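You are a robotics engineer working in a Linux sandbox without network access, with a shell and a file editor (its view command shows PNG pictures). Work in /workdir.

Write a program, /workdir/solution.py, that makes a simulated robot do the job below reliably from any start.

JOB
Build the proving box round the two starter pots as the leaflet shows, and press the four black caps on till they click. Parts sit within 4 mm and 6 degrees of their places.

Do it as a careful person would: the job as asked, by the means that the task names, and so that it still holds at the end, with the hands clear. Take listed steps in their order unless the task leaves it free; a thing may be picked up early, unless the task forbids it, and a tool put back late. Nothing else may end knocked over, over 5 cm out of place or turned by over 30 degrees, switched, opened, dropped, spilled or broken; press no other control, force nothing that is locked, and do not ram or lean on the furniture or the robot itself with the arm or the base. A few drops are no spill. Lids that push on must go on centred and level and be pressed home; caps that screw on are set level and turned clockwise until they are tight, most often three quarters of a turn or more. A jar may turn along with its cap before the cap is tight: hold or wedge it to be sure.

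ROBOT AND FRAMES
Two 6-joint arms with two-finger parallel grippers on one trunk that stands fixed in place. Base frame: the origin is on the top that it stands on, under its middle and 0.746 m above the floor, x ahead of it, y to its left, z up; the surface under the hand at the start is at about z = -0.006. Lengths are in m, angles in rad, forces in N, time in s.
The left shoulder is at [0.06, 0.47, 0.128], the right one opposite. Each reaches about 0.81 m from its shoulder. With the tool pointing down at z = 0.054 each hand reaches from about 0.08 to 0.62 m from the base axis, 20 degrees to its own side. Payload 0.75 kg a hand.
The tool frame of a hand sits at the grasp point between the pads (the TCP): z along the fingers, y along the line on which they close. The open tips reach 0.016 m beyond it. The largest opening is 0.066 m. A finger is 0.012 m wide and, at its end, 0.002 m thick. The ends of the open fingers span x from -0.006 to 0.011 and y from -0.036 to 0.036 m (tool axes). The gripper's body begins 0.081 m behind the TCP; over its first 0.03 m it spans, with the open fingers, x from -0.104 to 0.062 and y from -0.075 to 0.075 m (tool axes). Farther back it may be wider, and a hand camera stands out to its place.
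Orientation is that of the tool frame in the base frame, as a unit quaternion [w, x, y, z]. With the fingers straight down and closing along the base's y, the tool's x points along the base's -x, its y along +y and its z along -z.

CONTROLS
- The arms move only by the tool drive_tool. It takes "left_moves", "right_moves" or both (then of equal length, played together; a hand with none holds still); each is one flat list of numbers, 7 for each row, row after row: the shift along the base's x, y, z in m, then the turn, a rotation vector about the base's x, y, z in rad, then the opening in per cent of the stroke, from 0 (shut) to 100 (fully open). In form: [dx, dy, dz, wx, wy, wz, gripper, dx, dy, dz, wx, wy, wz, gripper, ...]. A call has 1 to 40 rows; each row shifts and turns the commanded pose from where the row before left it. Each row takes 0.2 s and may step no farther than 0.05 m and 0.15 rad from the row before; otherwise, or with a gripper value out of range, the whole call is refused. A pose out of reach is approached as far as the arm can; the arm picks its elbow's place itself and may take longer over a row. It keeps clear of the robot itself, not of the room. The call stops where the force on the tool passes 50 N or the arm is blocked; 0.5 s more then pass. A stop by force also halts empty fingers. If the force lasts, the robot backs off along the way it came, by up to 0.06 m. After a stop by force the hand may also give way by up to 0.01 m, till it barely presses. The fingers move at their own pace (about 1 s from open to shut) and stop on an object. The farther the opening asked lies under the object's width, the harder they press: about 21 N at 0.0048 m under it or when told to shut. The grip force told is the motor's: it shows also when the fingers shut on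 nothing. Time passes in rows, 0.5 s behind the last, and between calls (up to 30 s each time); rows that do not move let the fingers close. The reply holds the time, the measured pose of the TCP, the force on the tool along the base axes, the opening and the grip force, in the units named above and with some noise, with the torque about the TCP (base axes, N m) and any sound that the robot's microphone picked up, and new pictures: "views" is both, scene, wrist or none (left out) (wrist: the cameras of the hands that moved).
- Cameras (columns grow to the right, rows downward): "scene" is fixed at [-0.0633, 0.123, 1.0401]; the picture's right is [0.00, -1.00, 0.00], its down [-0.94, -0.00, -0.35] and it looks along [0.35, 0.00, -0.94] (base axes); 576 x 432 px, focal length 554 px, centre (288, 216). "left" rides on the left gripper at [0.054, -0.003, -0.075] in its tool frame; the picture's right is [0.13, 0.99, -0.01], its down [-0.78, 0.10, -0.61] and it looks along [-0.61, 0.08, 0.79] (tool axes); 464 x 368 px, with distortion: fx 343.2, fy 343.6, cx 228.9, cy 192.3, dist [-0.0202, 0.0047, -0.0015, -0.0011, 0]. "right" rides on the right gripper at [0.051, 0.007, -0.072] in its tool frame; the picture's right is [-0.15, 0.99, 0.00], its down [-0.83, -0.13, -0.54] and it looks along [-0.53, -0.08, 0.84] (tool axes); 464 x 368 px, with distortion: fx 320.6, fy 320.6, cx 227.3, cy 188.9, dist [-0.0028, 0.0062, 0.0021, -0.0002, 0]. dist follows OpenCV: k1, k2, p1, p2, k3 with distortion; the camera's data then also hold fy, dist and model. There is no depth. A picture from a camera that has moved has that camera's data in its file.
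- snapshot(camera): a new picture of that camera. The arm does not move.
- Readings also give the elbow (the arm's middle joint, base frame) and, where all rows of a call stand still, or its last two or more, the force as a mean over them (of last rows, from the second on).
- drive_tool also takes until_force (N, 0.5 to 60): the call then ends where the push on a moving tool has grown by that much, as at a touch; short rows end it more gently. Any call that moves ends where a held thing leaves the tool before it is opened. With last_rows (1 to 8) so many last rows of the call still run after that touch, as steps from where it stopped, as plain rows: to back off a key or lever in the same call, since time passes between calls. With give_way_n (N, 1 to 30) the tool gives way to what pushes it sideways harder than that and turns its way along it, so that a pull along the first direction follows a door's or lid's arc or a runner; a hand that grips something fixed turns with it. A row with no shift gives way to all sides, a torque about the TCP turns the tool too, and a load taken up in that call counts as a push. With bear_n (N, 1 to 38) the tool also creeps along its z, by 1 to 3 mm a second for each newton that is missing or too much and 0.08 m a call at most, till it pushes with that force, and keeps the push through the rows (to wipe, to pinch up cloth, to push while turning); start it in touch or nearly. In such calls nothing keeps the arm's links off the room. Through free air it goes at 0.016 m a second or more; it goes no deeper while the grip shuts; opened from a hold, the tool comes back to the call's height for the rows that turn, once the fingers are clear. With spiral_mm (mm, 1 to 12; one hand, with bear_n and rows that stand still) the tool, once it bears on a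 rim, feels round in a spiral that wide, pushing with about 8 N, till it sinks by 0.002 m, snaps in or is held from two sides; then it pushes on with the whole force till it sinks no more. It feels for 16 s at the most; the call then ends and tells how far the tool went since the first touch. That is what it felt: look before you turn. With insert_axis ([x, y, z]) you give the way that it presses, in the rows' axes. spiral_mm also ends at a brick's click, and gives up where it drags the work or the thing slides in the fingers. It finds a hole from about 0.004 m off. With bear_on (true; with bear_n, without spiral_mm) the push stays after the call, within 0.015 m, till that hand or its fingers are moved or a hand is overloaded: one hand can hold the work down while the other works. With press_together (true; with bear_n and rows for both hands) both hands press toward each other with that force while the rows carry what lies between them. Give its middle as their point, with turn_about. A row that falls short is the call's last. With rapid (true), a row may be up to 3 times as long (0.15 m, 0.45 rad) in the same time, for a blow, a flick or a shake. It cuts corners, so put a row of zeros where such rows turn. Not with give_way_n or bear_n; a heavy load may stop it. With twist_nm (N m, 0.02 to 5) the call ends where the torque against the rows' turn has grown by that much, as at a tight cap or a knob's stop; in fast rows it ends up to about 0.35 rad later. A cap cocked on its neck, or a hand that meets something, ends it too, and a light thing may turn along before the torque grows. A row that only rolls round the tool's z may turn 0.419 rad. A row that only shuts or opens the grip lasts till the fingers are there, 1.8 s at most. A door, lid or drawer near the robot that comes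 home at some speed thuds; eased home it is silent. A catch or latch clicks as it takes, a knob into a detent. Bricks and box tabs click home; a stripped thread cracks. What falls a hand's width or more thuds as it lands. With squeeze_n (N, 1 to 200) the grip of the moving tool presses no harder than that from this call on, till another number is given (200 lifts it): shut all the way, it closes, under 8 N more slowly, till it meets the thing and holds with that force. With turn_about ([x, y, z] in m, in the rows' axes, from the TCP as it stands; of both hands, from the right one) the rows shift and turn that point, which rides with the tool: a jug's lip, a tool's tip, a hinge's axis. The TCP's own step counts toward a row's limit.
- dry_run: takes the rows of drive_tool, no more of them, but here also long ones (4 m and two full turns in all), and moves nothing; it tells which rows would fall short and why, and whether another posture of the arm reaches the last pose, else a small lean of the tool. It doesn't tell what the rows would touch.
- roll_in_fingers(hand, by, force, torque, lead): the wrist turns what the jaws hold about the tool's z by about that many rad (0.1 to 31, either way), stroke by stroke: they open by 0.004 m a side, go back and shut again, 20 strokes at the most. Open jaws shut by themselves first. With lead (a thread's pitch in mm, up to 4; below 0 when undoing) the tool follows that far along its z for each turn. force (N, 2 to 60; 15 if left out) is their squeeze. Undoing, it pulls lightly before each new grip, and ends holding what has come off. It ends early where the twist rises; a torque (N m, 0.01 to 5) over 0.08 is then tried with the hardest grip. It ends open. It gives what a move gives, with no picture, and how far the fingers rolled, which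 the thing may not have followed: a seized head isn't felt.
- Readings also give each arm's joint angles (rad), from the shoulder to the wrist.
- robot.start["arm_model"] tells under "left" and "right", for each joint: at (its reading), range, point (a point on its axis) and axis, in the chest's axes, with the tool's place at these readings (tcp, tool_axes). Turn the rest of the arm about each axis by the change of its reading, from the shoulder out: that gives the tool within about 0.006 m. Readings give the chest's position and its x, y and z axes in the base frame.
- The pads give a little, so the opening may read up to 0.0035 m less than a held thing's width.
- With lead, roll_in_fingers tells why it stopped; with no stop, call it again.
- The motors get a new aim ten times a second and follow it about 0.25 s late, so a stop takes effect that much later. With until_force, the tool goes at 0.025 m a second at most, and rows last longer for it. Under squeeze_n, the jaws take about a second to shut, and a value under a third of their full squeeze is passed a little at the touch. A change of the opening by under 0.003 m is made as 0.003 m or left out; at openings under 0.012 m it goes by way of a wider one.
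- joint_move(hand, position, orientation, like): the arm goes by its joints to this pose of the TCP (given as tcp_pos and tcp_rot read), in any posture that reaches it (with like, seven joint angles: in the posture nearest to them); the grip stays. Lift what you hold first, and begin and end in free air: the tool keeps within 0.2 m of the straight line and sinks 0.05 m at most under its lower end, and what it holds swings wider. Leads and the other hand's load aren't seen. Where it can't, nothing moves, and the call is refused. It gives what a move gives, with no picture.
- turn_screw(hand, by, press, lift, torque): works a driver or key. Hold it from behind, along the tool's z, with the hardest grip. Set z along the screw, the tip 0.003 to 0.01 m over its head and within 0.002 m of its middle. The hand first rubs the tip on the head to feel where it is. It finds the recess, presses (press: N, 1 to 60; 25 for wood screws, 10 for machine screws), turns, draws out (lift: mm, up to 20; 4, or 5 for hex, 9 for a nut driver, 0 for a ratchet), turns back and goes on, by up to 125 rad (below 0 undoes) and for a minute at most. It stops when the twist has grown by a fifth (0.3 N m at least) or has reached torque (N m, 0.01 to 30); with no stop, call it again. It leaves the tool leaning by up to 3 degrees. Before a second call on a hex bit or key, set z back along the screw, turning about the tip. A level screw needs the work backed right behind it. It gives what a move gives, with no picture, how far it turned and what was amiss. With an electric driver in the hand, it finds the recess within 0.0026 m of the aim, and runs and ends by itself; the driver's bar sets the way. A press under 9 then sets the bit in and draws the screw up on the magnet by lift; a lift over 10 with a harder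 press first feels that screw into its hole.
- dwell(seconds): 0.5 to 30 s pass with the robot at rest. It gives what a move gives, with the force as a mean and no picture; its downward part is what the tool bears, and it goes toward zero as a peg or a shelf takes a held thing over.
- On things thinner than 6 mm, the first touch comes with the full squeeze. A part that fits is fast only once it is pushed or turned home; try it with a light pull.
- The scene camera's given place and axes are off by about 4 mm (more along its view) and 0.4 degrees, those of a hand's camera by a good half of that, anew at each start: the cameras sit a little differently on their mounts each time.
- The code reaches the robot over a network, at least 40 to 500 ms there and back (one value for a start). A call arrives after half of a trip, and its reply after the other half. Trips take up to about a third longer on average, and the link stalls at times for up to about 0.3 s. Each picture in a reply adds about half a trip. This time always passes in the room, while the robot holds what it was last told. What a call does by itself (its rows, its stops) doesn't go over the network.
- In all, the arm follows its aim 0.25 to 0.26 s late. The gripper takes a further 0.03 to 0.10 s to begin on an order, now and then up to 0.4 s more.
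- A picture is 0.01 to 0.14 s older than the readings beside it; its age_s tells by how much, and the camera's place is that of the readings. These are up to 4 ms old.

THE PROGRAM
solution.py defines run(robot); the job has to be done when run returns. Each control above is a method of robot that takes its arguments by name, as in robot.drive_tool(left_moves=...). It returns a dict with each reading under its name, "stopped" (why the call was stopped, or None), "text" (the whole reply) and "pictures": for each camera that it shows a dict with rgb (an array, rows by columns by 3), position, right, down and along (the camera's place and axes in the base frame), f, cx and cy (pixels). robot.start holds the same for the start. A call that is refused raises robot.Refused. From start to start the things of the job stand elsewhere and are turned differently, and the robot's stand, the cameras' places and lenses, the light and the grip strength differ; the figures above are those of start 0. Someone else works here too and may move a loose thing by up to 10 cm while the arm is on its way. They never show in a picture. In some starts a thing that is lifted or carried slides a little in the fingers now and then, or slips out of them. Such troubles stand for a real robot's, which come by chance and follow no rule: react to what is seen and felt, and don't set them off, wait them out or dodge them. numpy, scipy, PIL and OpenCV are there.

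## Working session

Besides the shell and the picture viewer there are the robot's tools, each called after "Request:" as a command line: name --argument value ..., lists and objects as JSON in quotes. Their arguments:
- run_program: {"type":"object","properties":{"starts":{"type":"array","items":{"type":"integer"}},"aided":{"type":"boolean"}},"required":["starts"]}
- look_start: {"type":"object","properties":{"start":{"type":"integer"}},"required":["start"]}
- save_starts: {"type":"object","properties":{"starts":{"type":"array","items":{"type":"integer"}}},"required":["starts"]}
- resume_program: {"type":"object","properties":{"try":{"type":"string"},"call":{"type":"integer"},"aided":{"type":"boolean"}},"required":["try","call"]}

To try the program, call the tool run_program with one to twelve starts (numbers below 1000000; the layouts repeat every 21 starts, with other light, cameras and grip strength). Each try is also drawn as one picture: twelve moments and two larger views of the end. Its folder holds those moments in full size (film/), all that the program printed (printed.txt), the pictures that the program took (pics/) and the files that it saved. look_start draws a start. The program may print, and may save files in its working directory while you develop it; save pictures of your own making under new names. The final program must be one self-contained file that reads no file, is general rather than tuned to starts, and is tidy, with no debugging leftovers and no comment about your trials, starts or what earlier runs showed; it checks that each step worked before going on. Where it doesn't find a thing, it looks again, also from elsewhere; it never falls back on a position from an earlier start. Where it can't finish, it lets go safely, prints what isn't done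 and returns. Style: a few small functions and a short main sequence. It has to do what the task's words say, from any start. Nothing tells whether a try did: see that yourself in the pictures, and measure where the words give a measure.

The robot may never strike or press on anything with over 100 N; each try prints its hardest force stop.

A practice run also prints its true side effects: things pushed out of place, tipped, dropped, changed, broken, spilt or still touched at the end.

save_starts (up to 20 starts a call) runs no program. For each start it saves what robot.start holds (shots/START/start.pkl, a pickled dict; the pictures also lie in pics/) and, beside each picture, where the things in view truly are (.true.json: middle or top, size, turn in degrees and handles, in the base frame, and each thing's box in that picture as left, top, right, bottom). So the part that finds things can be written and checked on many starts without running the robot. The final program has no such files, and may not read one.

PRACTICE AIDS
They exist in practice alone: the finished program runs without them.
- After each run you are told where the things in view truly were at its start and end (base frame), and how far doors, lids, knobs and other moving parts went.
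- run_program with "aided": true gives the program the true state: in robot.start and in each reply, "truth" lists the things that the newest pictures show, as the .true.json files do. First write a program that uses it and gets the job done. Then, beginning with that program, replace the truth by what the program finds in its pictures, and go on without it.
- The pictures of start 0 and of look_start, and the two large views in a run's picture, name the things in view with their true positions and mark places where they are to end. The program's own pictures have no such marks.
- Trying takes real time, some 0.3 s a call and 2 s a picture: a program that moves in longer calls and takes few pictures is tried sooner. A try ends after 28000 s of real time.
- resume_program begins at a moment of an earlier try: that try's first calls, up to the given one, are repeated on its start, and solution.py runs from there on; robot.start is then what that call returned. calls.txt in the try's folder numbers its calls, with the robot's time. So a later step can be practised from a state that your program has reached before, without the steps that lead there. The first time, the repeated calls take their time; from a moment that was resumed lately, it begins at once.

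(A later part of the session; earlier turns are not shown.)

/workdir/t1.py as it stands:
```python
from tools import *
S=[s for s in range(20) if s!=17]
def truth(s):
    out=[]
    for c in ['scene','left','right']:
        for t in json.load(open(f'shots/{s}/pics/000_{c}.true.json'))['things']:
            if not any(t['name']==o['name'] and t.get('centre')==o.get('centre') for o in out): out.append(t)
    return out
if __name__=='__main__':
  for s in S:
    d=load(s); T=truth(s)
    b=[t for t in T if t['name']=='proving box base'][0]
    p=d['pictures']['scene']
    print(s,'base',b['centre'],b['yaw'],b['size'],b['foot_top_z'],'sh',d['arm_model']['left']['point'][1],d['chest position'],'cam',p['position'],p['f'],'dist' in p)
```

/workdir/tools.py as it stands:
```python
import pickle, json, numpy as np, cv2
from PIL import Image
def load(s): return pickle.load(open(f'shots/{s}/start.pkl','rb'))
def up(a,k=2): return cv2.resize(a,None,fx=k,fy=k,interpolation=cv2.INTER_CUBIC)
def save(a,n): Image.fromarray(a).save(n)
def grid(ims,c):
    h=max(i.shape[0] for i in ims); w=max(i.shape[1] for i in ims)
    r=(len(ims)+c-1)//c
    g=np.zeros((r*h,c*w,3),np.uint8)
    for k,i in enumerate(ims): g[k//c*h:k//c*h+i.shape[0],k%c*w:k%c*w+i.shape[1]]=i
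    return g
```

View /workdir/pics/a.png

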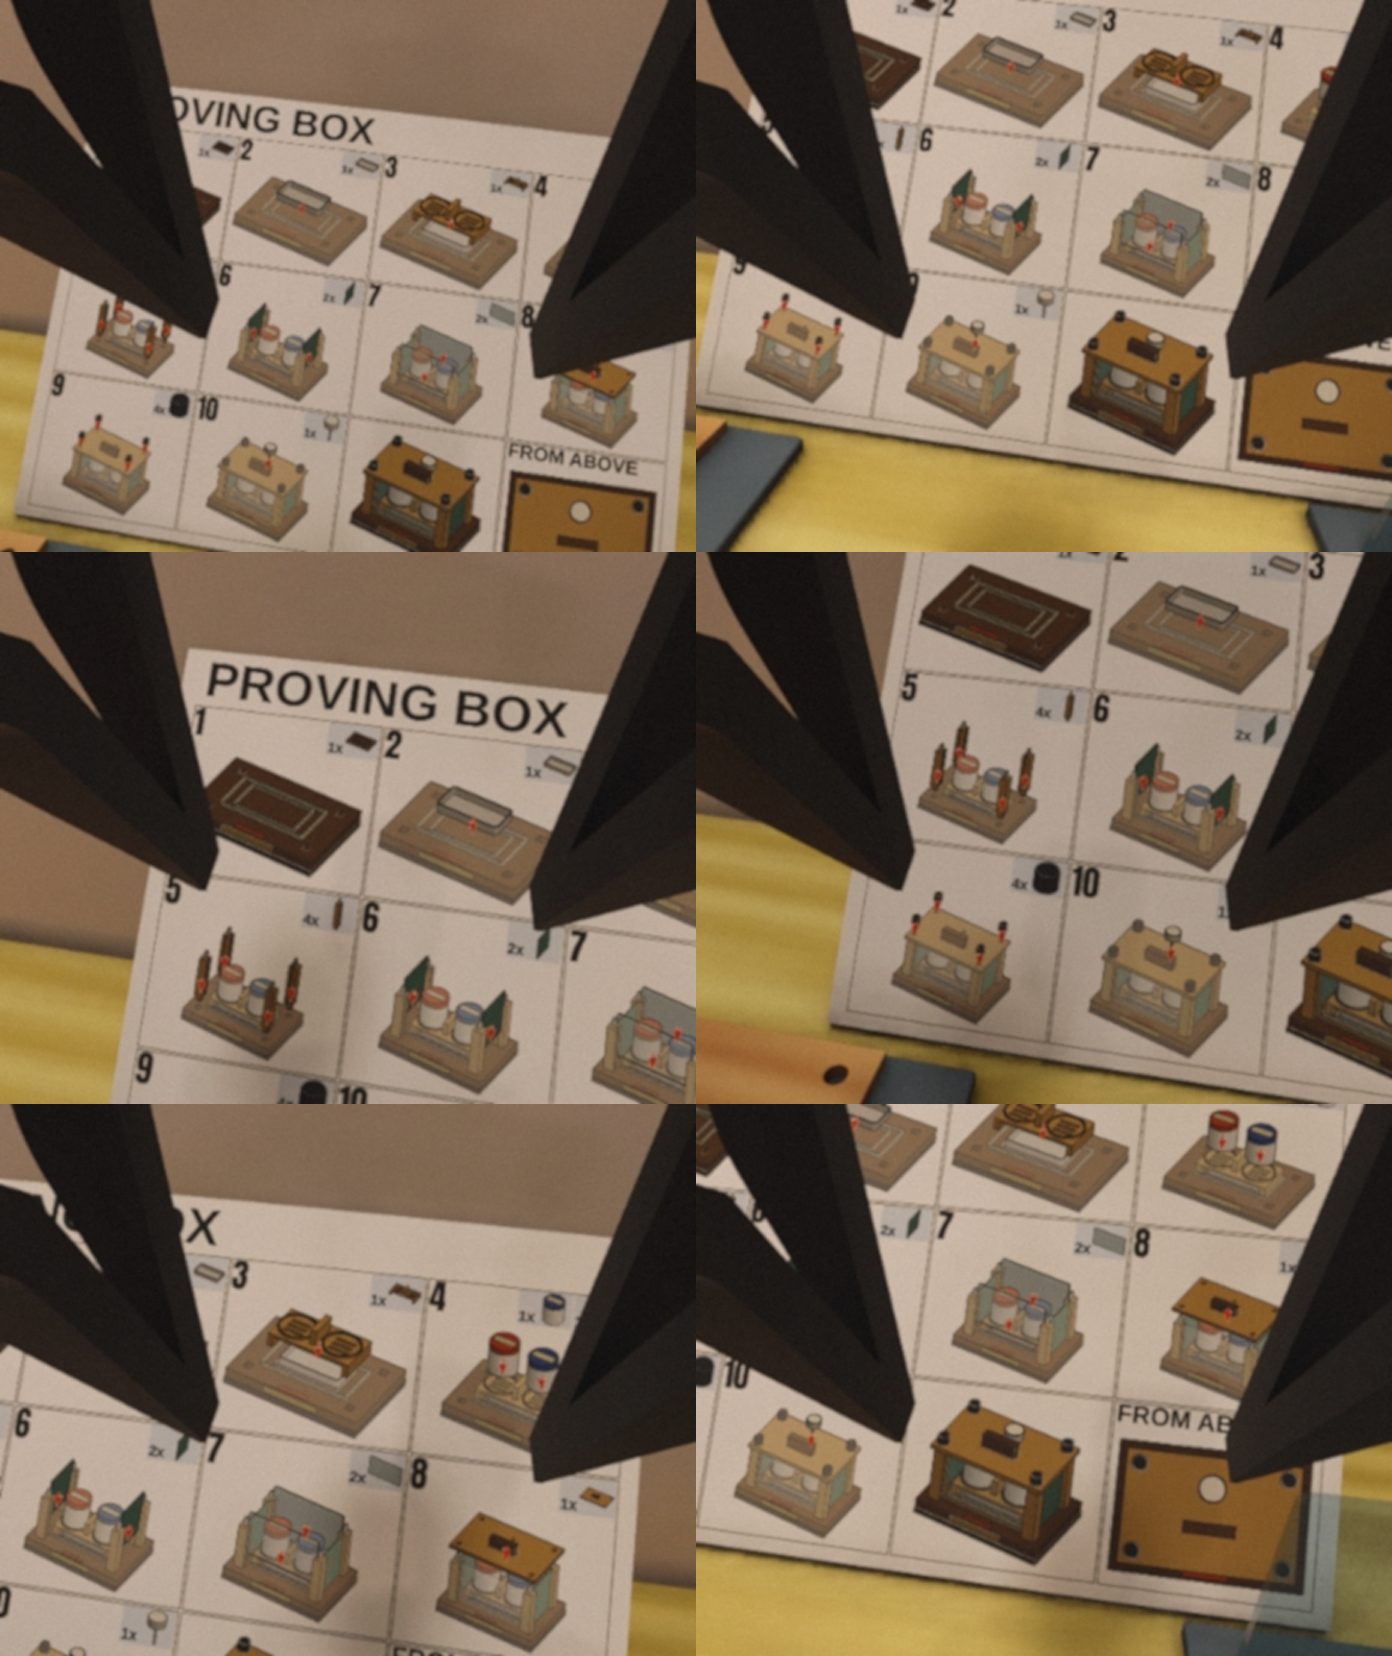

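View /workdir/pics/b.png

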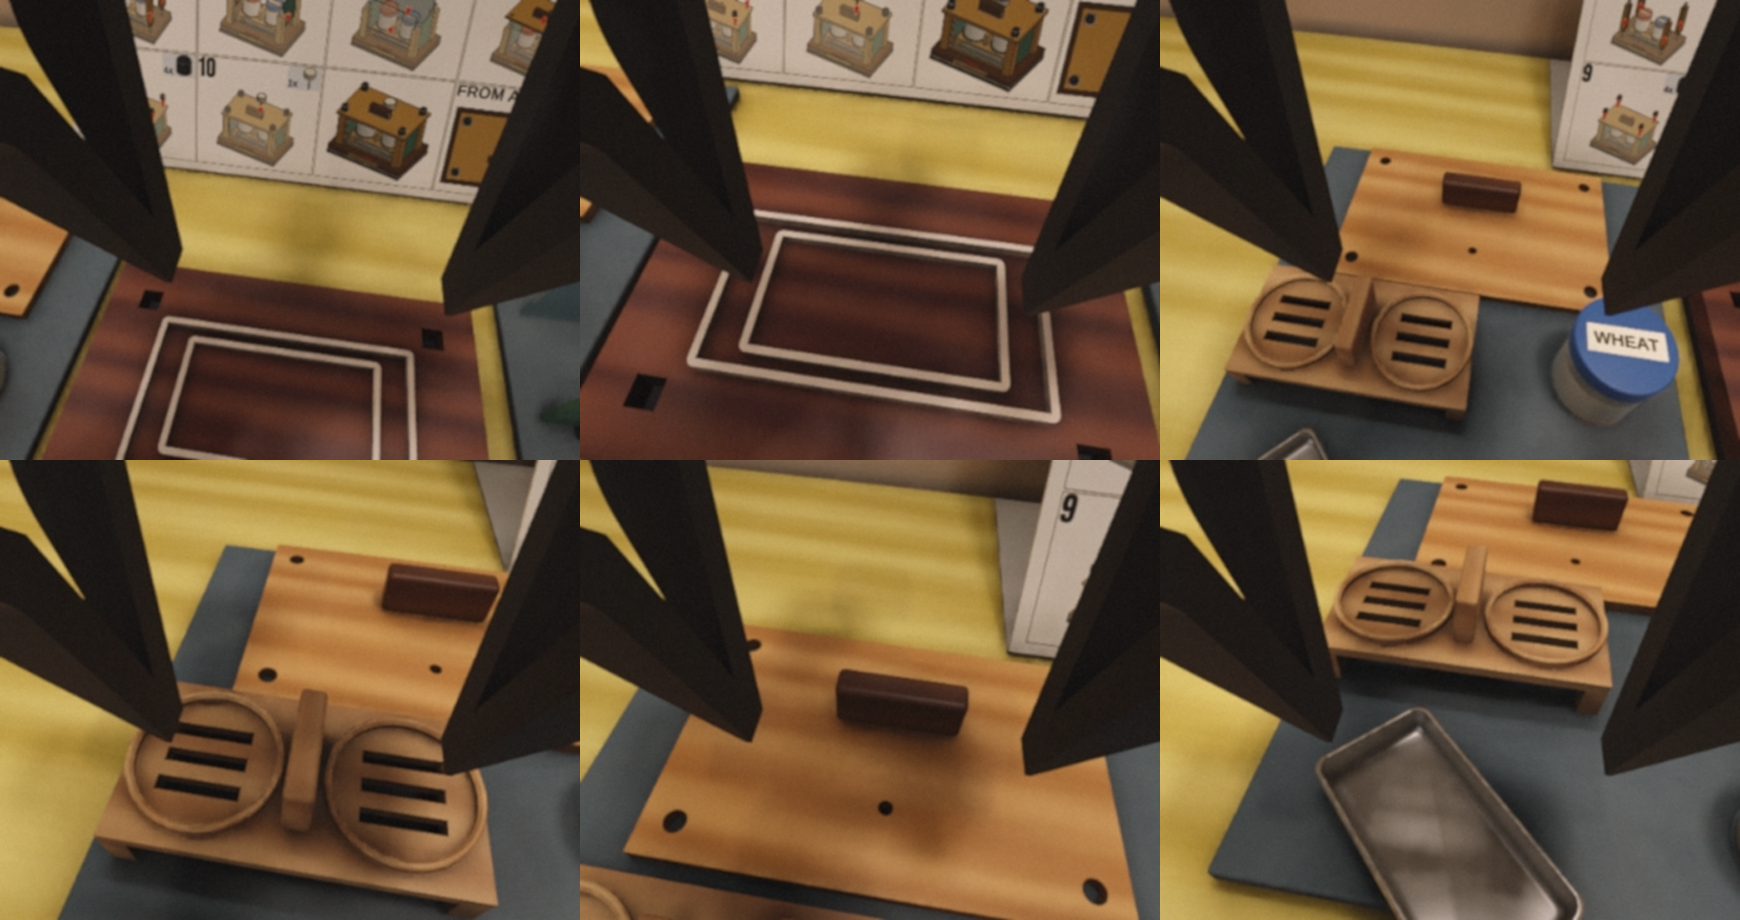

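View /workdir/pics/c.png

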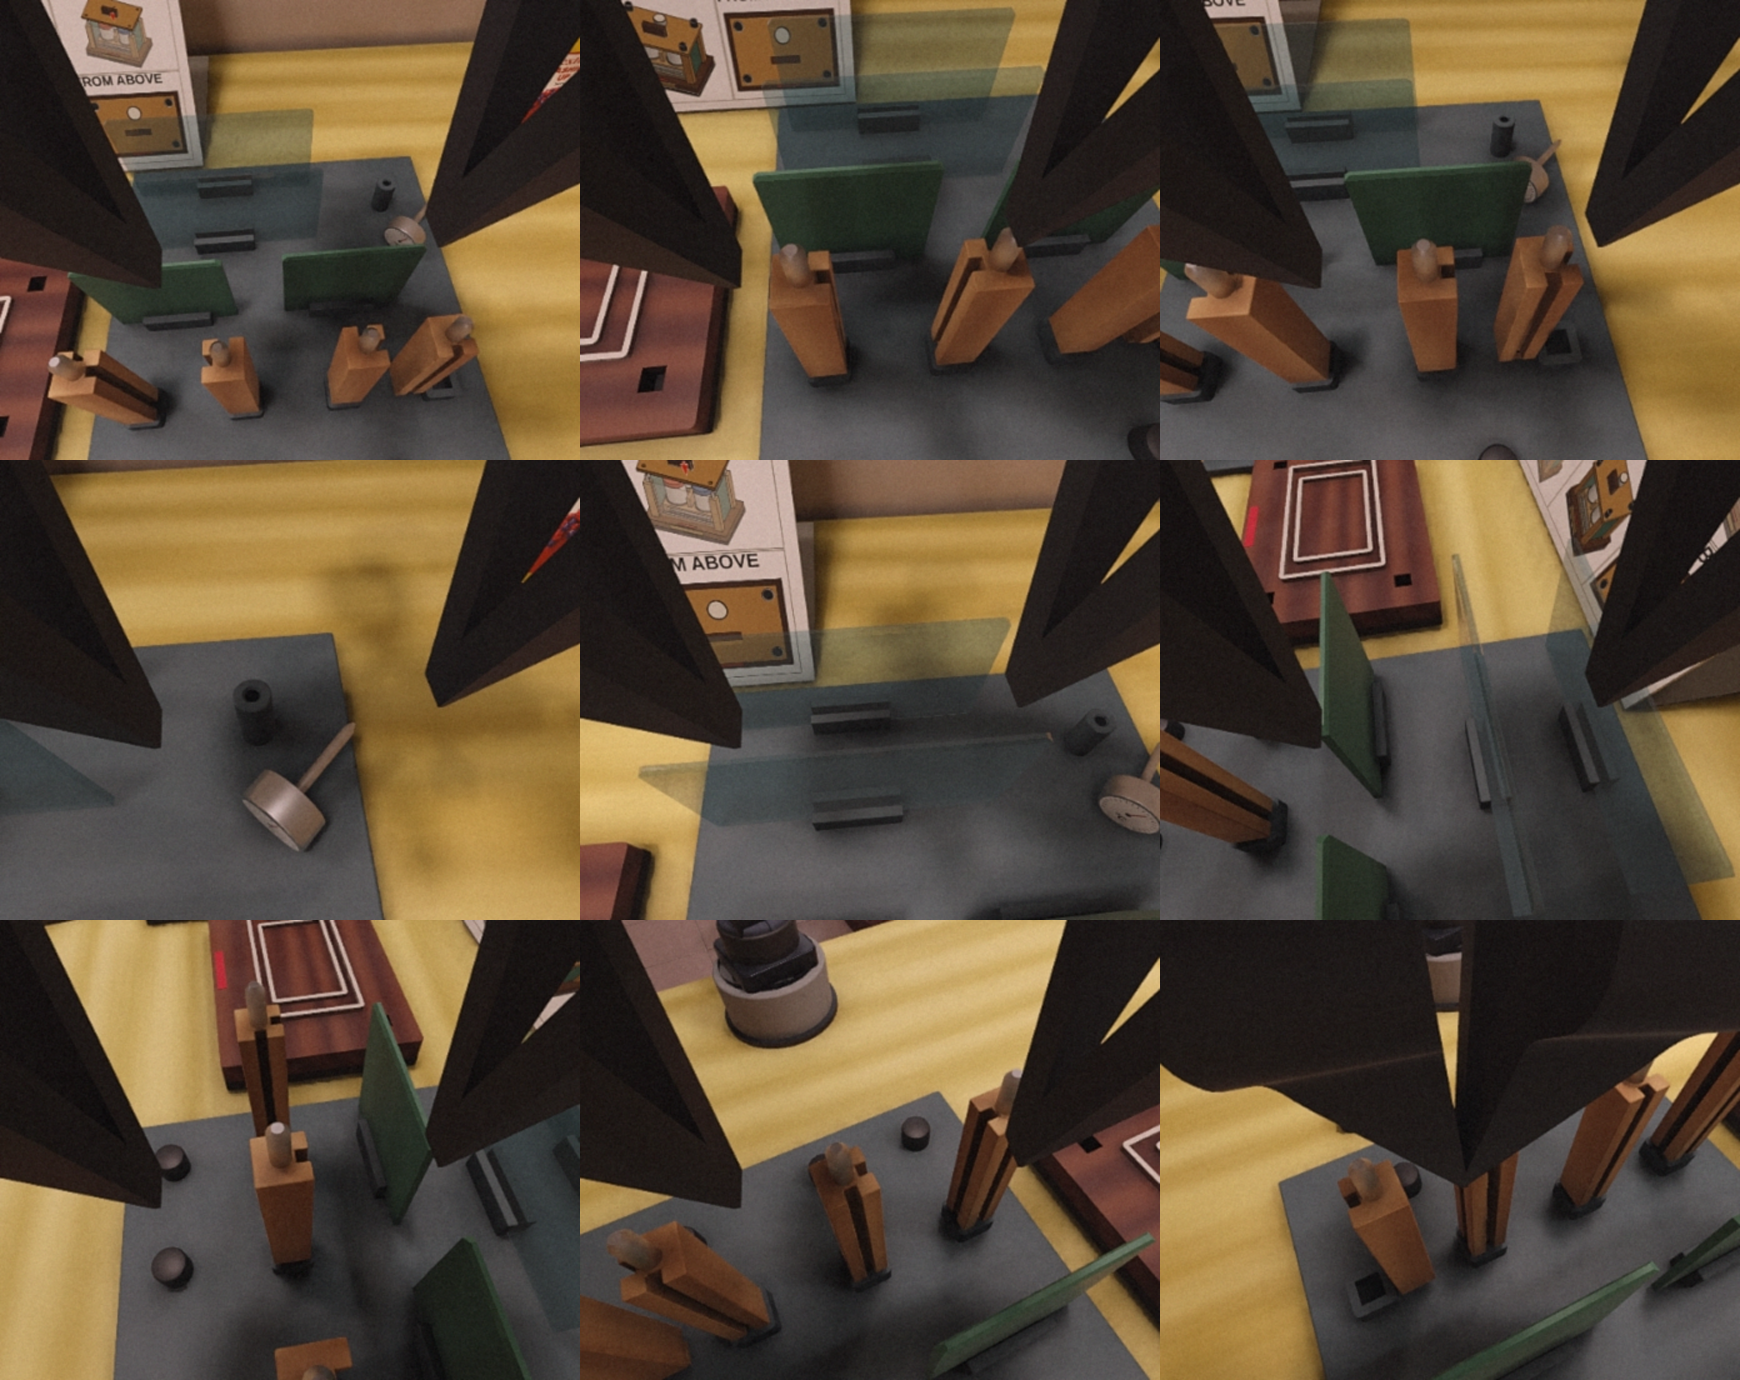

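View /workdir/runs/002_start0/film.png

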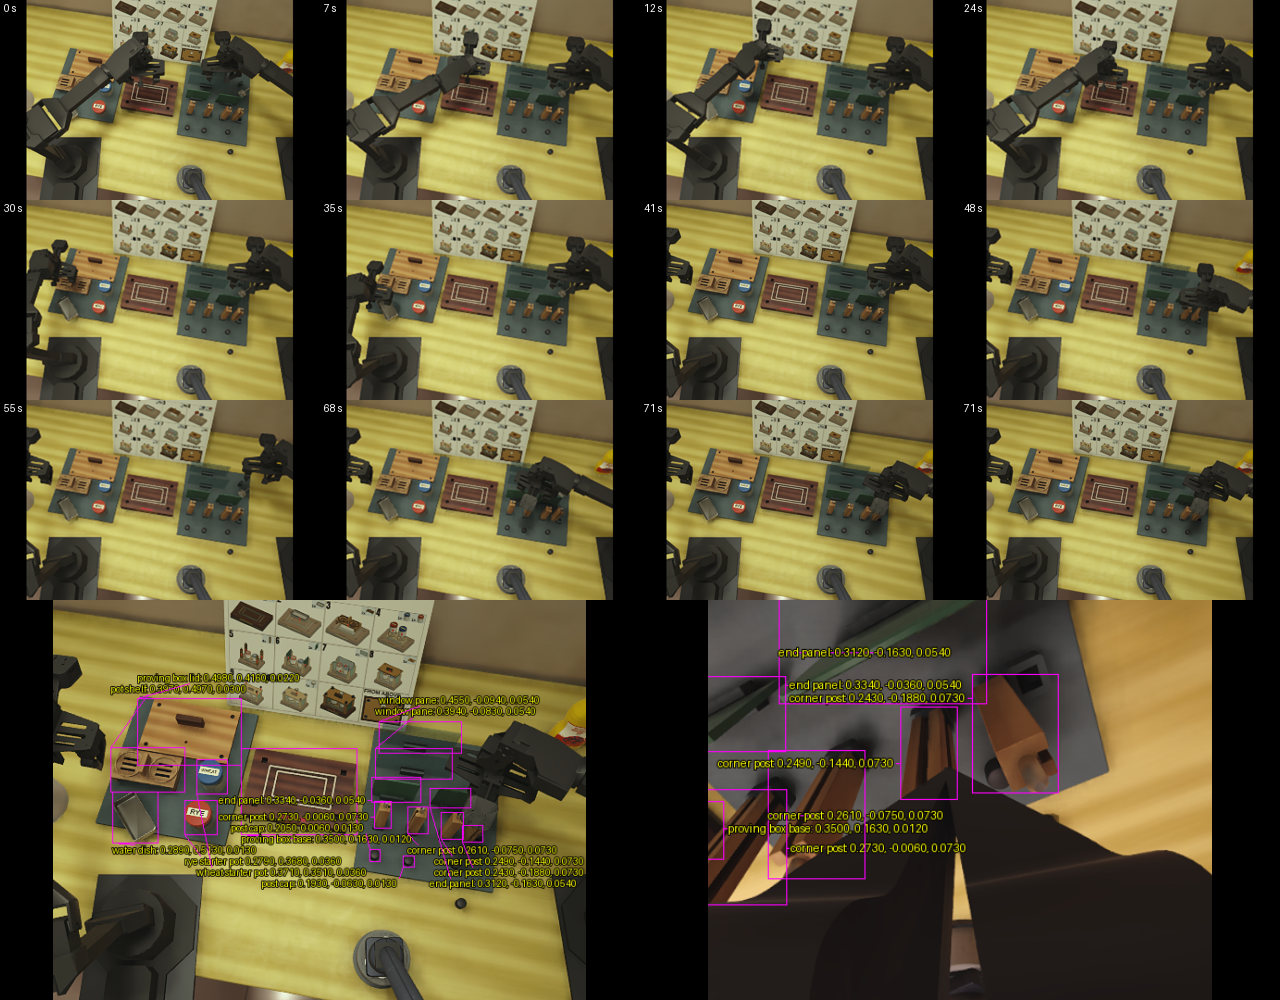

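```bash
cd /workdir
cat > t3.py <<'E'
from tools import *
from scipy.spatial.transform import Rotation as Rot
np.set_printoptions(precision=4,suppress=True,linewidth=160)
def q2R(q): return Rot.from_quat([q[1],q[2],q[3],q[0]]).as_matrix()
J=[0,1,3,4,5,6]
for s in (0,2,7):
  d=load(s)
  for n in ('left','right'):
    m=d['arm_model'][n]
    P=np.array(m['point'])[J]; A=np.array(m['axis'])[J]; at=np.array(m['at'])[J]
    tcp=np.array(m['tcp']); R=np.array(m['tool_axes']).T
    for i in range(6):
        M=Rot.from_rotvec(-at[i]*A[i]/np.linalg.norm(A[i])).as_matrix()
        for j in range(i+1,6): P[j]=P[i]+M@(P[j]-P[i]); A[j]=M@A[j]
        tcp=P[i]+M@(tcp-P[i]); R=M@R
    if s==0: print(n); print(np.c_[P,A])
    print(tcp,R.ravel())
for s in [x for x in range(20) if x!=17]:
    d=load(s); o=''
    for n in ('left','right'):
        p=d['pictures'][n]; R=q2R(d[n+'_tcp_rot'])
        o+=f"{np.round(d[n+'_tcp_pos'],2)} {np.round(1000*R.T@(p['position']-d[n+'_tcp_pos']))} {np.round(R.T@p['along'],2)} {p['f']} {p['rgb'].shape[:2]}|"
    print(s,o)
E
python3 t3.py
```

```text
left
[[ 0.06    0.47   -0.048   0.      0.     -1.    ]
 [ 0.06    0.47    0.      0.      1.      0.    ]
 [ 0.1195  0.47    0.3     0.      1.      0.    ]
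 [ 0.1195  0.47    0.5    -0.     -0.     -1.    ]
 [ 0.1195  0.47    0.6     0.0001  1.     -0.0001]
 [ 0.1196  0.47    0.7048 -0.0001 -0.0001 -1.    ]]
[0.1195 0.47   0.7998] [ 1.      0.0008 -0.0007 -0.0009  1.      0.0001  0.0007 -0.      1.    ]
right
[[ 0.06   -0.47   -0.048   0.      0.      1.    ]
 [ 0.06   -0.47    0.     -0.0001  1.      0.    ]
 [ 0.1196 -0.47    0.3    -0.0001  1.      0.    ]
 [ 0.1195 -0.47    0.5    -0.0001  0.      1.    ]
 [ 0.1195 -0.47    0.6    -0.      1.      0.    ]
 [ 0.1194 -0.47    0.7047 -0.0001 -0.      1.    ]]
[ 0.1193 -0.4701  0.7998] [ 1.     -0.0009 -0.0009  0.0008  1.     -0.      0.0009  0.0001  1.    ]
[0.1195 0.47   0.7998] [ 1.      0.0009 -0.0007 -0.0009  1.      0.0001  0.0008 -0.0001  1.    ]
[ 0.1194 -0.4701  0.7997] [ 1.     -0.0008 -0.0008  0.0008  1.     -0.0001  0.0008  0.0001  1.    ]
[0.1194 0.4701 0.7999] [ 1.      0.0009 -0.0009 -0.0009  1.      0.0001  0.0009 -0.0001  1.    ]
[ 0.1194 -0.47    0.7998] [ 1.     -0.0009 -0.0009  0.0008  1.      0.      0.0008  0.      1.    ]
0 [0.3  0.18 0.26] [ 54.  -4. -73.] [-0.61  0.09  0.79] 343.2 (368, 464)|[ 0.34 -0.09  0.21] [ 51.   6. -71.] [-0.53 -0.08  0.84] 320.6 (368, 464)|
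1 [0.37 0.19 0.21] [ 52.  -7. -69.] [-0.61  0.1   0.79] 296.4 (368, 464)|[ 0.33 -0.12  0.21] [ 51.  -0. -70.] [-0.57 -0.08  0.82] 333.4 (368, 464)|
2 [0.39 0.47 0.2 ] [ 52.   0. -68.] [-0.63  0.01  0.77] 297.4 (368, 464)|[ 0.34 -0.4   0.31] [ 53.   6. -72.] [-0.64 -0.1   0.76] 352.4 (368, 464)|
3 [0.32 0.14 0.22] [ 46.  -3. -70.] [-0.52 -0.02  0.85] 331.1 (368, 464)|[ 0.34 -0.09  0.22] [ 46.   5. -69.] [-0.59  0.    0.81] 302.5 (368, 464)|
4 [0.29 0.2  0.29] [ 56.  -8. -75.] [-0.53  0.06  0.85] 350.9 (368, 464)|[ 0.34 -0.07  0.21] [ 46.   7. -74.] [-0.54  0.03  0.84] 284.9 (368, 464)|
5 [0.36 0.22 0.21] [ 52.  -2. -69.] [-0.63  0.09  0.77] 300.9 (368, 464)|[ 0.33 -0.11  0.21] [ 47.   7. -75.] [-0.59 -0.07  0.81] 316.9 (368, 464)|
6 [0.29 0.   0.22] [ 54.   2. -74.] [-0.56 -0.02  0.83] 304.2 (368, 464)|[ 0.3  -0.38  0.32] [ 46.   9. -73.] [-0.59  0.03  0.8 ] 288.7 (368, 464)|
7 [0.39 0.47 0.2 ] [ 46.  -4. -71.] [-0.64  0.02  0.77] 272.7 (368, 464)|[ 0.31 -0.49  0.34] [ 53.   9. -72.] [-0.64 -0.01  0.77] 290.6 (368, 464)|
8 [ 0.29 -0.    0.21] [ 51.  -9. -72.] [-0.57 -0.    0.82] 285.1 (368, 464)|[ 0.32 -0.33  0.32] [ 47.  -1. -74.] [-0.56 -0.06  0.83] 294.9 (368, 464)|
9 [0.37 0.29 0.22] [ 55. -10. -74.] [-0.62  0.08  0.78] 344.4 (368, 464)|[ 0.34 -0.1   0.21] [ 52.   7. -70.] [-0.55  0.04  0.83] 280.7 (368, 464)|
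10 [0.35 0.03 0.21] [ 47.  -0. -69.] [-0.52 -0.    0.86] 326.8 (368, 464)|[ 0.3  -0.19  0.25] [ 50.  -3. -71.] [-0.55 -0.02  0.84] 274.0 (368, 464)|
11 [0.32 0.16 0.26] [ 53.  -9. -70.] [-0.54  0.05  0.84] 335.2 (368, 464)|[ 0.33 -0.13  0.25] [ 50.   8. -75.] [-0.51 -0.02  0.86] 296.5 (368, 464)|
12 [0.4  0.47 0.27] [ 47.  -0. -72.] [-0.58 -0.02  0.82] 332.0 (368, 464)|[ 0.33 -0.42  0.27] [ 48.  -3. -74.] [-0.51  0.03  0.86] 272.4 (368, 464)|
13 [ 0.29 -0.01  0.21] [ 44.  -8. -69.] [-0.56  0.09  0.83] 314.7 (368, 464)|[ 0.36 -0.42  0.26] [ 47.   6. -70.] [-0.5  -0.07  0.86] 318.9 (368, 464)|
14 [0.33 0.13 0.22] [ 51.   2. -69.] [-0.6   0.07  0.8 ] 304.1 (368, 464)|[ 0.32 -0.16  0.22] [ 47.   2. -73.] [-0.56 -0.09  0.83] 324.3 (368, 464)|
15 [0.34 0.09 0.21] [ 54.  -6. -74.] [-0.61  0.06  0.79] 334.7 (368, 464)|[ 0.31 -0.16  0.22] [ 51.  -3. -71.] [-0.62 -0.02  0.78] 302.4 (368, 464)|
16 [0.33 0.12 0.21] [ 45.  -7. -69.] [-0.51  0.04  0.86] 335.7 (368, 464)|[ 0.31 -0.16  0.24] [ 53.   1. -74.] [-0.61  0.01  0.79] 298.2 (368, 464)|
18 [0.39 0.47 0.23] [ 48.  -1. -71.] [-0.54 -0.01  0.84] 328.1 (368, 464)|[ 0.36 -0.4   0.23] [ 46.   6. -70.] [-0.58  0.02  0.82] 313.3 (368, 464)|
19 [0.4  0.47 0.27] [ 47.  -4. -69.] [-0.56 -0.03  0.83] 307.0 (368, 464)|[ 0.32 -0.39  0.27] [ 46.   3. -75.] [-0.6  -0.06  0.8 ] 297.8 (368, 464)|
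```

```bash
cd /workdir; mkdir -p src; cat > src/kin.py <<'E'
import numpy as np
import cv2

EX, EY, EZ = np.eye(3)
MM = 0.001


def rot(vector):
    return cv2.Rodrigues(np.asarray(vector, float))[0]


def rotvec(matrix):
    from scipy.spatial.transform import Rotation
    return Rotation.from_matrix(matrix[:3, :3]).as_rotvec()


def frame(position=(0, 0, 0), axes=None):
    result = np.eye(4)
    result[:3, 3] = position
    if axes is not None:
        result[:3, :3] = axes
    return result

inv = np.linalg.inv
UPPER = np.array([0.0595, 0, 0.3])
FORE, TOOL = 0.3, 0.1998
LINKS = [np.zeros(3), np.zeros(3), UPPER, FORE * EZ, np.zeros(3), np.zeros(3)]
AXES = [EZ, EY, EY, EZ, EY, EZ]


def chain(shoulder, q):
    frames = [frame(shoulder)]
    for link, axis, angle in zip(LINKS, AXES, q):
        frames.append(frames[-1] @ frame(link, rot(axis * angle)))
    return frames[1:] + [frames[-1] @ frame(TOOL * EZ)]


def ik(shoulder, T):
    w = T[:3, 3] - TOOL * T[:3, 2] - shoulder
    up, d = np.linalg.norm(UPPER), np.linalg.norm(w)
    c = (d * d - up * up - FORE * FORE) / (2 * up * FORE)
    if abs(c) > 1: return None
    bend, lean = np.arccos(c), np.arctan2(UPPER[0], UPPER[2])
    q1 = np.arctan2(w[1], w[0])
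    q2 = np.arctan2(np.hypot(w[0], w[1]), w[2]) - np.arctan2(FORE * np.sin(bend), up + FORE * c) - lean
    q3 = bend + lean
    R = (rot(EZ * q1) @ rot(EY * (q2 + q3))).T @ T[:3, :3]
    return np.array([q1, q2, q3, np.arctan2(R[1, 2], R[0, 2]), np.arccos(np.clip(R[2, 2],-1,1)), np.arctan2(R[2, 1], -R[2, 0])])
E
cat src/kin.py > solution.py; cat >> solution.py <<'E'
import pickle,time
from scipy.spatial.transform import Rotation as Rot
LOG=[]
def q2R(q): return Rot.from_quat([q[1],q[2],q[3],q[0]]).as_matrix()
DOWN=np.diag([-1.,1,-1])
class Arm:
    def __init__(s,robot,n):
        s.r=robot; s.n=n; s.sh=np.array([.06,.47 if n=='left' else -.47,.128])
        s.T=frame(robot.start[n+'_tcp_pos'],q2R(robot.start[n+'_tcp_rot'])); s.g=100
    def go(s,T,views='none',tag='',still=1,**kw):
        d=T[:3,3]-s.T[:3,3]; w=rotvec(T[:3,:3]@s.T[:3,:3].T)
        n=max(1,int(np.ceil(max(np.linalg.norm(d)/0.03,np.linalg.norm(w)/0.12))))
        rows=[*(d/n),*(w/n),s.g]*n+[0,0,0,0,0,0,s.g]*still
        r=s.r.drive_tool(**{s.n+'_moves':[float(x) for x in rows]},views=views,**kw)
        s.T=T; r['cmd']=T; r['arm']=s.n; r['tag']=tag; LOG.append(r)
        if r['stopped']: print(len(LOG),r['stopped'])
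        return r
def run(robot):
    L=Arm(robot,'left'); R=Arm(robot,'right')
    LOG.append(robot.start)
    b=[t for t in robot.start['truth'] if t['name']=='proving box base'][0]
    c=np.array(b['centre'])
    rng=np.random.default_rng(0)
    for A,sg in ((L,1),(R,-1)):
        home=frame([.36,sg*.36,.3],DOWN)
        A.go(home)
    for A,sg in ((L,1),(R,-1)):
        home=frame([.36,sg*.36,.3],DOWN)
        A.go(frame([.33,sg*.15,.28],DOWN))
        k=0
        while k<22:
            az=np.arctan2(*(c-A.sh)[1::-1])
            Rm=rot(EZ*az)@rot([rng.uniform(-.35,.35),-rng.uniform(-.1,.6),0])@rot(EZ*rng.uniform(-1.6,1.6))@DOWN
            look=Rm@np.array([-.38,0,.92])
            cam=c+[*rng.uniform(-.02,.02,2),0]-look*rng.uniform(.2,.32)
            p=cam-Rm@[.05,0,-.072]
            T=frame(p,Rm); q=ik(A.sh,T)
            if q is None or q[2]<.6 or q[4]>2.1 or q[4]<.3 or p[2]<(.13 if sg>0 else .19) or p[0]>c[0]+.04: continue
            A.go(T,'wrist','cal'); k+=1
        A.go(frame([.33,sg*.15,.28],DOWN))
        if sg>0:
            q0=ik(A.sh,A.T); q=q0.copy()
            for st in [.003]*10+[-.003]*14+[.001]*6+[.01,.01,0,0,.001,.001,.001,-.05,0,.05,0]:
                q+=st
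                A.go(chain(A.sh,q)[-1],tag='step',still=0)
        A.go(home,'both')
    for g in (80,60,40,30,20,10,0,100):
        R.g=g; R.go(R.T,'wrist','grip',still=4)
    pickle.dump(LOG,open('log.pkl','wb'))
E
```

```text
(no output)
```

Request:
run_program --starts '[18,19]' --aided true

```text
start 18: the program ran to its end; ended at 208 s after 101 calls; force stops 0; side effects: none; picture: runs/003_start18/film.png
truly, at the start (base frame, m): proving box base middle [0.343, -0.005, 0.008], turned -84.0 degrees; water dish middle [0.15, 0.317, 0.006], turned -148.0 degrees; pot shelf middle [0.301, 0.34, 0.025], turned -84.0 degrees; rye starter pot middle [0.229, 0.18, 0.031], turned -84.0 degrees; wheat starter pot middle [0.316, 0.188, 0.031], turned -84.0 degrees; corner post middle [0.32, -0.196, 0.065], turned -84.0 degrees; corner post middle [0.326, -0.261, 0.065], turned 6.0 degrees; corner post middle [0.333, -0.326, 0.065], turned -84.0 degrees; corner post middle [0.339, -0.391, 0.065], turned -174.0 degrees; window pane middle [0.447, -0.235, 0.048], turned -84.0 degrees; end panel middle [0.382, -0.208, 0.048], turned -84.0 degrees; window pane middle [0.505, -0.229, 0.048], turned -84.0 degrees; end panel middle [0.394, -0.327, 0.048], turned -84.0 degrees; proving box lid middle [0.412, 0.288, 0.017], turned 96.0 degrees; dial thermometer middle [0.492, -0.474, 0.018], turned 125.0 degrees; post cap middle [0.256, -0.202, 0.009], turned -84.0 degrees
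truly, at the end (base frame, m): proving box base middle [0.343, -0.005, 0.008], turned -84.0 degrees; water dish middle [0.15, 0.317, 0.006], turned -148.0 degrees; pot shelf middle [0.301, 0.34, 0.025], turned -84.0 degrees; rye starter pot middle [0.229, 0.18, 0.031], turned -84.0 degrees; wheat starter pot middle [0.316, 0.188, 0.031], turned -84.0 degrees; corner post middle [0.32, -0.196, 0.065], turned -84.0 degrees; corner post middle [0.326, -0.261, 0.065], turned 6.0 degrees; corner post middle [0.333, -0.326, 0.065], turned -84.0 degrees; corner post middle [0.339, -0.391, 0.065], turned -174.0 degrees; window pane middle [0.447, -0.235, 0.048], turned -84.0 degrees; end panel middle [0.382, -0.208, 0.048], turned -84.0 degrees; window pane middle [0.505, -0.229, 0.048], turned -84.0 degrees; end panel middle [0.394, -0.327, 0.048], turned -84.0 degrees; proving box lid middle [0.412, 0.288, 0.017], turned 96.0 degrees; dial thermometer middle [0.492, -0.474, 0.018], turned 125.0 degrees; post cap middle [0.256, -0.202, 0.009], turned -84.0 degrees

start 19: the program ran to its end; ended at 241 s after 101 calls; force stops 0; side effects: none; picture: runs/003_start19/film.png
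truly, at the start (base frame, m): proving box base middle [0.341, 0.024, 0.013], turned -98.0 degrees; water dish middle [0.279, 0.394, 0.015], turned 90.0 degrees; pot shelf middle [0.379, 0.368, 0.031], turned -98.0 degrees; rye starter pot middle [0.264, 0.236, 0.036], turned -98.0 degrees; wheat starter pot middle [0.358, 0.222, 0.036], turned -98.0 degrees; corner post middle [0.272, -0.156, 0.069], turned -98.0 degrees; corner post middle [0.263, -0.22, 0.069], turned -8.0 degrees; corner post middle [0.254, -0.284, 0.069], turned -98.0 degrees; corner post middle [0.266, -0.341, 0.069], turned 180.0 degrees; window pane middle [0.386, -0.224, 0.052], turned -98.0 degrees; end panel middle [0.329, -0.183, 0.052], turned -98.0 degrees; window pane middle [0.442, -0.233, 0.052], turned -98.0 degrees; end panel middle [0.312, -0.3, 0.052], turned -98.0 degrees; proving box lid middle [0.481, 0.288, 0.023], turned -97.0 degrees; dial thermometer middle [0.432, -0.357, 0.022], turned -123.0 degrees; post cap middle [0.209, -0.147, 0.014], turned -98.0 degrees
truly, at the end (base frame, m): proving box base middle [0.341, 0.024, 0.013], turned -98.0 degrees; water dish middle [0.279, 0.394, 0.015], turned 90.0 degrees; pot shelf middle [0.379, 0.368, 0.031], turned -98.0 degrees; rye starter pot middle [0.264, 0.236, 0.036], turned -98.0 degrees; wheat starter pot middle [0.358, 0.222, 0.036], turned -98.0 degrees; corner post middle [0.272, -0.156, 0.069], turned -98.0 degrees; corner post middle [0.263, -0.22, 0.069], turned -8.0 degrees; corner post middle [0.254, -0.284, 0.069], turned -98.0 degrees; corner post middle [0.266, -0.341, 0.069], turned 180.0 degrees; window pane middle [0.386, -0.224, 0.052], turned -98.0 degrees; end panel middle [0.329, -0.183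, 0.052], turned -98.0 degrees; window pane middle [0.442, -0.233, 0.052], turned -98.0 degrees; end panel middle [0.312, -0.3, 0.052], turned -98.0 degrees; proving box lid middle [0.481, 0.288, 0.023], turned -97.0 degrees; dial thermometer middle [0.432, -0.357, 0.022], turned -123.0 degrees; post cap middle [0.209, -0.147, 0.014], turned -98.0 degrees
```

```bash
cd /workdir; ls runs
```

```text
002_start0
003_start18
003_start19
```

```bash
cd /workdir; ls -la --time-style=full-iso runs/003_start1*/log.pkl; cat > t4.py <<'E'
from tools import *
from src.kin import *
from scipy.spatial.transform import Rotation as Rot
np.set_printoptions(precision=1,suppress=True,linewidth=160)
def q2R(q): return Rot.from_quat([q[1],q[2],q[3],q[0]]).as_matrix()
for st in (18,19):
  L=pickle.load(open(f'runs/003_start{st}/log.pkl','rb'))
  prev=None;k=0
  for r in L[1:]:
    n=r['arm']; sh=np.array([.06,.47 if n=='left' else -.47,.128])
    q=np.array(r[n+'_joint angles'])[[0,1,3,4,5,6]]
    if n=='left': q*=[-1,1,1,-1,1,-1]
    qc=ik(sh,r['cmd'])
    if r['tag']=='grip' and st==18: print(r[n+'_finger_gap'],end=' ')
    if prev is not None and (r['tag']=='step' and st==18 or r['tag']=='cal' and k%4==0): print(n[0],r['tag'],'dq',1000*(qc-prev),'err',1000*(q-qc),'fk',1000*(chain(sh,q)[-1][:3,3]-r[n+'_tcp_pos']))
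    prev=qc;k+=1
L=pickle.load(open(f'runs/003_start18/log.pkl','rb'))
save(grid([r['pictures'][r['arm']]['rgb'][::-1,::-1] for r in L[1:] if r['tag']=='cal'][::4]+[r['pictures'][r['arm']]['rgb'][::-1,::-1] for r in L[1:] if r['tag']=='grip'][1:6],4),'pics/a.png')
E
python3 t4.py
```

```text
-rw-r--r-- 1 agent agent 31399199 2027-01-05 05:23:28.169340561 +0000 runs/003_start18/log.pkl
-rw-r--r-- 1 agent agent 31399865 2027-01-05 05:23:33.985340774 +0000 runs/003_start19/log.pkl
l cal dq [ -276.7   231.4  -195.7   141.    185.8 -2441.6] err [ 0.7  2.1 13.4 17.   0.2 12.2] fk [-0.2 -0.2  0.4]
l cal dq [ -108.   -333.    638.    -62.9  -653.9 -2687.2] err [  1.3  15.1 -11.3  26.1  26.4 -18.6] fk [ 0.5 -0.  -0.2]
l cal dq [ -426.6   606.6  -859.5   501.5   730.7 -1389.4] err [-0.3 -6.9 23.6 13.6 -0.9  8.2] fk [-0.2  0.1 -0.4]
l cal dq [  108.7   634.7  -881.2  -498.4   538.5 -1892.1] err [-7.5  3.2  4.4 24.5 18.8 -2.9] fk [ 0.6  0.1 -0.5]
l cal dq [ -466.2  -170.7   274.3   441.7  -185.  -3054.8] err [10.5  8.5 -5.6 16.2 13.7  2.1] fk [ 0.4  0.2 -0.8]
l cal dq [  35.7  135.7 -249.     9.2  315.7  869. ] err [-1.5 -4.3 16.3  9.1  1.6  3.8] fk [ 0.   0.2 -0.1]
l step dq [3. 3. 3. 3. 3. 3.] err [ -4.1  25.1 -15.6  16.   12.9   6.9] fk [-0.4 -0.4  0.2]
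l step dq [3. 3. 3. 3. 3. 3.] err [ -5.1  22.1 -18.6  17.   13.9   6.9] fk [0.2 0.  0.2]
l step dq [3. 3. 3. 3. 3. 3.] err [ -5.1  19.1 -21.6  15.   10.9   8.9] fk [-0.6 -0.4  0.3]
l step dq [3. 3. 3. 3. 3. 3.] err [ -2.1  16.1 -18.6  14.    7.9  11.9] fk [ 0.2  0.4 -0.2]
l step dq [3. 3. 3. 3. 3. 3.] err [ -0.1  13.1 -20.6  11.    9.9   8.9] fk [ 0.   0.4 -0.3]
l step dq [3. 3. 3. 3. 3. 3.] err [ -3.1  10.1 -23.6  15.    9.9   6.9] fk [0.2 0.1 0.3]
l step dq [3. 3. 3. 3. 3. 3.] err [ -4.1   7.1 -19.6  12.    6.9   8.9] fk [-0.2 -0.2  0. ]
l step dq [3. 3. 3. 3. 3. 3.] err [ -6.1   7.1 -20.6  16.   12.9  11.9] fk [-0.5 -0.1 -0. ]
l step dq [3. 3. 3. 3. 3. 3.] err [ -2.1   6.1 -18.6  13.   11.9   8.9] fk [-0.1  0.1  0.2]
l step dq [3. 3. 3. 3. 3. 3.] err [ -1.1  10.1 -21.6  10.   13.9  12.9] fk [ 0.1  0.4 -0. ]
l step dq [-3. -3. -3. -3. -3. -3.] err [  1.9  13.1 -18.6  13.   14.9  15.9] fk [ 0.2  0.2 -0.1]
l step dq [-3. -3. -3. -3. -3. -3.] err [  4.9  16.1 -15.6  16.   10.9  18.9] fk [ 0.2  0.3 -0.2]
l step dq [-3. -3. -3. -3. -3. -3.] err [  7.9  19.1 -12.6  16.   10.9  19.9] fk [0.3 0.5 0.1]
l step dq [-3. -3. -3. -3. -3. -3.] err [ 8.9 22.1 -9.6 15.  13.9 18.9] fk [0.3 0.3 0.1]
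l step dq [-3. -3. -3. -3. -3. -3.] err [ 8.9 25.1 -7.6 15.  14.9 18.9] fk [-0.1  0.2 -0.1]
l step dq [-3. -3. -3. -3. -3. -3.] err [ 9.9 28.1 -6.6 16.  12.9 16.9] fk [ 0.   0.2 -0.1]
l step dq [-3. -3. -3. -3. -3. -3.] err [  5.9  31.1 -10.6  19.   15.9  12.9] fk [-0.  -0.  -0.1]
l step dq [-3. -3. -3. -3. -3. -3.] err [  4.9  32.1 -11.6  20.   16.9  15.9] fk [-0.6 -0.4  0.1]
l step dq [-3. -3. -3. -3. -3. -3.] err [  7.9  33.1 -11.6  14.   17.9  16.9] fk [-0.6 -0.4  0. ]
l step dq [-3. -3. -3. -3. -3. -3.] err [  7.9  33.1 -13.6  17.   19.9  14.9] fk [-0.4 -0.1 -0.1]
l step dq [-3. -3. -3. -3. -3. -3.] err [  6.9  29.1 -10.6  20.   15.9  17.9] fk [-0.3  0.1  0. ]
l step dq [-3. -3. -3. -3. -3. -3.] err [ 9.9 28.1 -7.6 15.  14.9 16.9] fk [-0.2  0.  -0.5]
l step dq [-3. -3. -3. -3. -3. -3.] err [  9.9  31.1 -11.6  18.   15.9  14.9] fk [ 0.6  0.  -0.4]
l step dq [-3. -3. -3. -3. -3. -3.] err [  7.9  31.1 -10.6  21.   18.9  17.9] fk [ 0.2 -0.  -0.3]
l step dq [1. 1. 1. 1. 1. 1.] err [  4.9  30.1 -15.6  18.   16.9  16.9] fk [-0.1 -0.3 -0.2]
l step dq [1. 1. 1. 1. 1. 1.] err [  3.9  29.1 -16.6  17.   13.9  15.9] fk [-0.1 -0.3 -0.3]
l step dq [1. 1. 1. 1. 1. 1.] err [  2.9  28.1 -17.6  14.   12.9  14.9] fk [-0.4 -0.3 -0.3]
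l step dq [1. 1. 1. 1. 1. 1.] err [  1.9  27.1 -18.6  11.    9.9  13.9] fk [-0.6 -0.7 -0.3]
l step dq [1. 1. 1. 1. 1. 1.] err [  0.9  26.1 -19.6  12.   17.9  12.9] fk [-0.5 -0.3 -0.2]
l step dq [1. 1. 1. 1. 1. 1.] err [ -0.1  25.1 -20.6  11.   14.9  11.9] fk [-0.4 -0.5 -0.2]
l step dq [10. 10. 10. 10. 10. 10.] err [ -1.1  15.1 -21.6  13.   11.9  12.9] fk [ 0.2  0.3 -0.5]
l step dq [10. 10. 10. 10. 10. 10.] err [ -1.1  10.1 -27.6  12.   15.9   7.9] fk [ 0.1  0.2 -0.2]
l step dq [0. 0. 0. 0. 0. 0.] err [ -1.1  10.1 -27.6  12.   17.9   7.9] fk [-0.1  0.4  0.1]
l step dq [0. 0. 0. 0. 0. 0.] err [ -1.1  10.1 -27.6  12.   17.9   7.9] fk [-0.1  0.4  0.1]
l step dq [1. 1. 1. 1. 1. 1.] err [ -2.1   9.1 -23.6  11.   14.9   6.9] fk [-0.4  0.2  0.3]
l step dq [1. 1. 1. 1. 1. 1.] err [ -3.1   8.1 -24.6  10.   11.9   5.9] fk [-0.4 -0.   0.4]
l step dq [1. 1. 1. 1. 1. 1.] err [ -4.1   9.1 -20.6  16.    9.9   6.9] fk [-0.1 -0.4 -0.5]
l step dq [-50. -50. -50. -50. -50. -50.] err [  8.9  31.1 -10.6  16.   18.9  14.9] fk [0.2 0.2 0.3]
l step dq [0. 0. 0. 0. 0. 0.] err [  8.9  31.1 -10.6  16.   18.9  14.9] fk [0.1 0.4 0.1]
l step dq [50. 50. 50. 50. 50. 50.] err [ -0.1   5.1 -23.6  11.    9.9   6.9] fk [ 0.   0.4 -0.3]
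l step dq [0. 0. 0. 0. 0. 0.] err [ -0.1   5.1 -22.6  16.    9.9  11.9] fk [0.  0.3 0.1]
r cal dq [ -135.4   114.1  -174.7   -16.2   365.3 -1575.8] err [-3.9 -0.9 10.8  8.4 -2.4  0.4] fk [-0.1 -0.2  0.6]
r cal dq [ 462.3  209.2 -286.1 -384.5  324.3 1761.3] err [ -6.2  -3.7  19.7  -1.7 -11.  -13.4] fk [-0.2 -0.1 -0.2]
r cal dq [ 127.1  -75.3  131.5 -145.9 -138.5   75.7] err [-4.1 17.4  7.6  0.  -7.2 -6.2] fk [-0.1 -0.1  0.5]
r cal dq [-203.6 -176.9  246.2  359.2 -125.1  168.7] err [ -2.8  23.2  -8.3   1.1   2.7 -12.5] fk [-0.3  0.1  0.3]
r cal dq [ -56.4  407.3 -575.2   26.   368.  -258.6] err [-4.8  0.3 13.7  1.6 -1.6 -0.1] fk [ 0.3 -0.8 -0.5]
0.0529 0.0399 0.026 0.0199 0.013 0.0061 0.0 0.0655 l cal dq [ -290.9   207.   -133.6   134.9   153.1 -2472.4] err [-4.1  5.1 11.4 16.7 -2.7  0.9] fk [-0.2  0.  -0.4]
l cal dq [ -115.5  -321.5   594.8   -57.5  -621.9 -2694. ] err [ -7.9  20.7 -17.3  37.2  28.2 -36.1] fk [ 0.1 -0.1  0.1]
l cal dq [ -455.1   615.5  -813.8   506.6   685.2 -1424.5] err [-2.   3.8  3.3 14.1 10.   4. ] fk [-0.  -0.2 -0.4]
l cal dq [  118.9   624.4  -810.2  -499.6   475.3 -1883.3] err [-15.6   6.5  -2.3  28.8  19.9 -12.1] fk [ 0.2  0.6 -0.4]
l cal dq [ -608.8   711.5 -1038.7   580.    913.5 -3346.9] err [-5.3 13.5 -2.2 16.8 11.5  8.3] fk [-0.7 -0.3 -0.7]
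l cal dq [ 238.3  534.6 -812.1 -257.1  540.  2161.6] err [  2.4   0.8   9.5 -26.6   0.   11.1] fk [ 0.   0.1 -0.5]
r cal dq [ 167.6  291.  -433.7 -322.3  332.6  331.9] err [  1.9  -0.8  25.9 -13.8  -5.    8.4] fk [ 0.4 -0.1 -0.5]
r cal dq [  -7.9  448.1 -869.2  -68.1  736.  -538.8] err [ -3.6 -16.3  49.4   2.6 -26.    4.6] fk [-0.2 -0.3  0. ]
r cal dq [-298.6   67.2 -147.8  445.    48.5  196.6] err [  3.6  -8.5  28.  -14.3 -11.6  -1.4] fk [-0.1 -0.3  0.3]
r cal dq [  19.9 -116.9  234.8   48.  -147.3  457. ] err [-9.4 18.6  5.   9.7 -4.8 -9.6] fk [-0.2  0.2  0.4]
r cal dq [ 187.8  509.5 -971.2 -191.2  661.8  845.7] err [ -2.1  12.5  -4.3 -14.7  14.3   0.6] fk [ 0.4 -0.4 -0.8]
```

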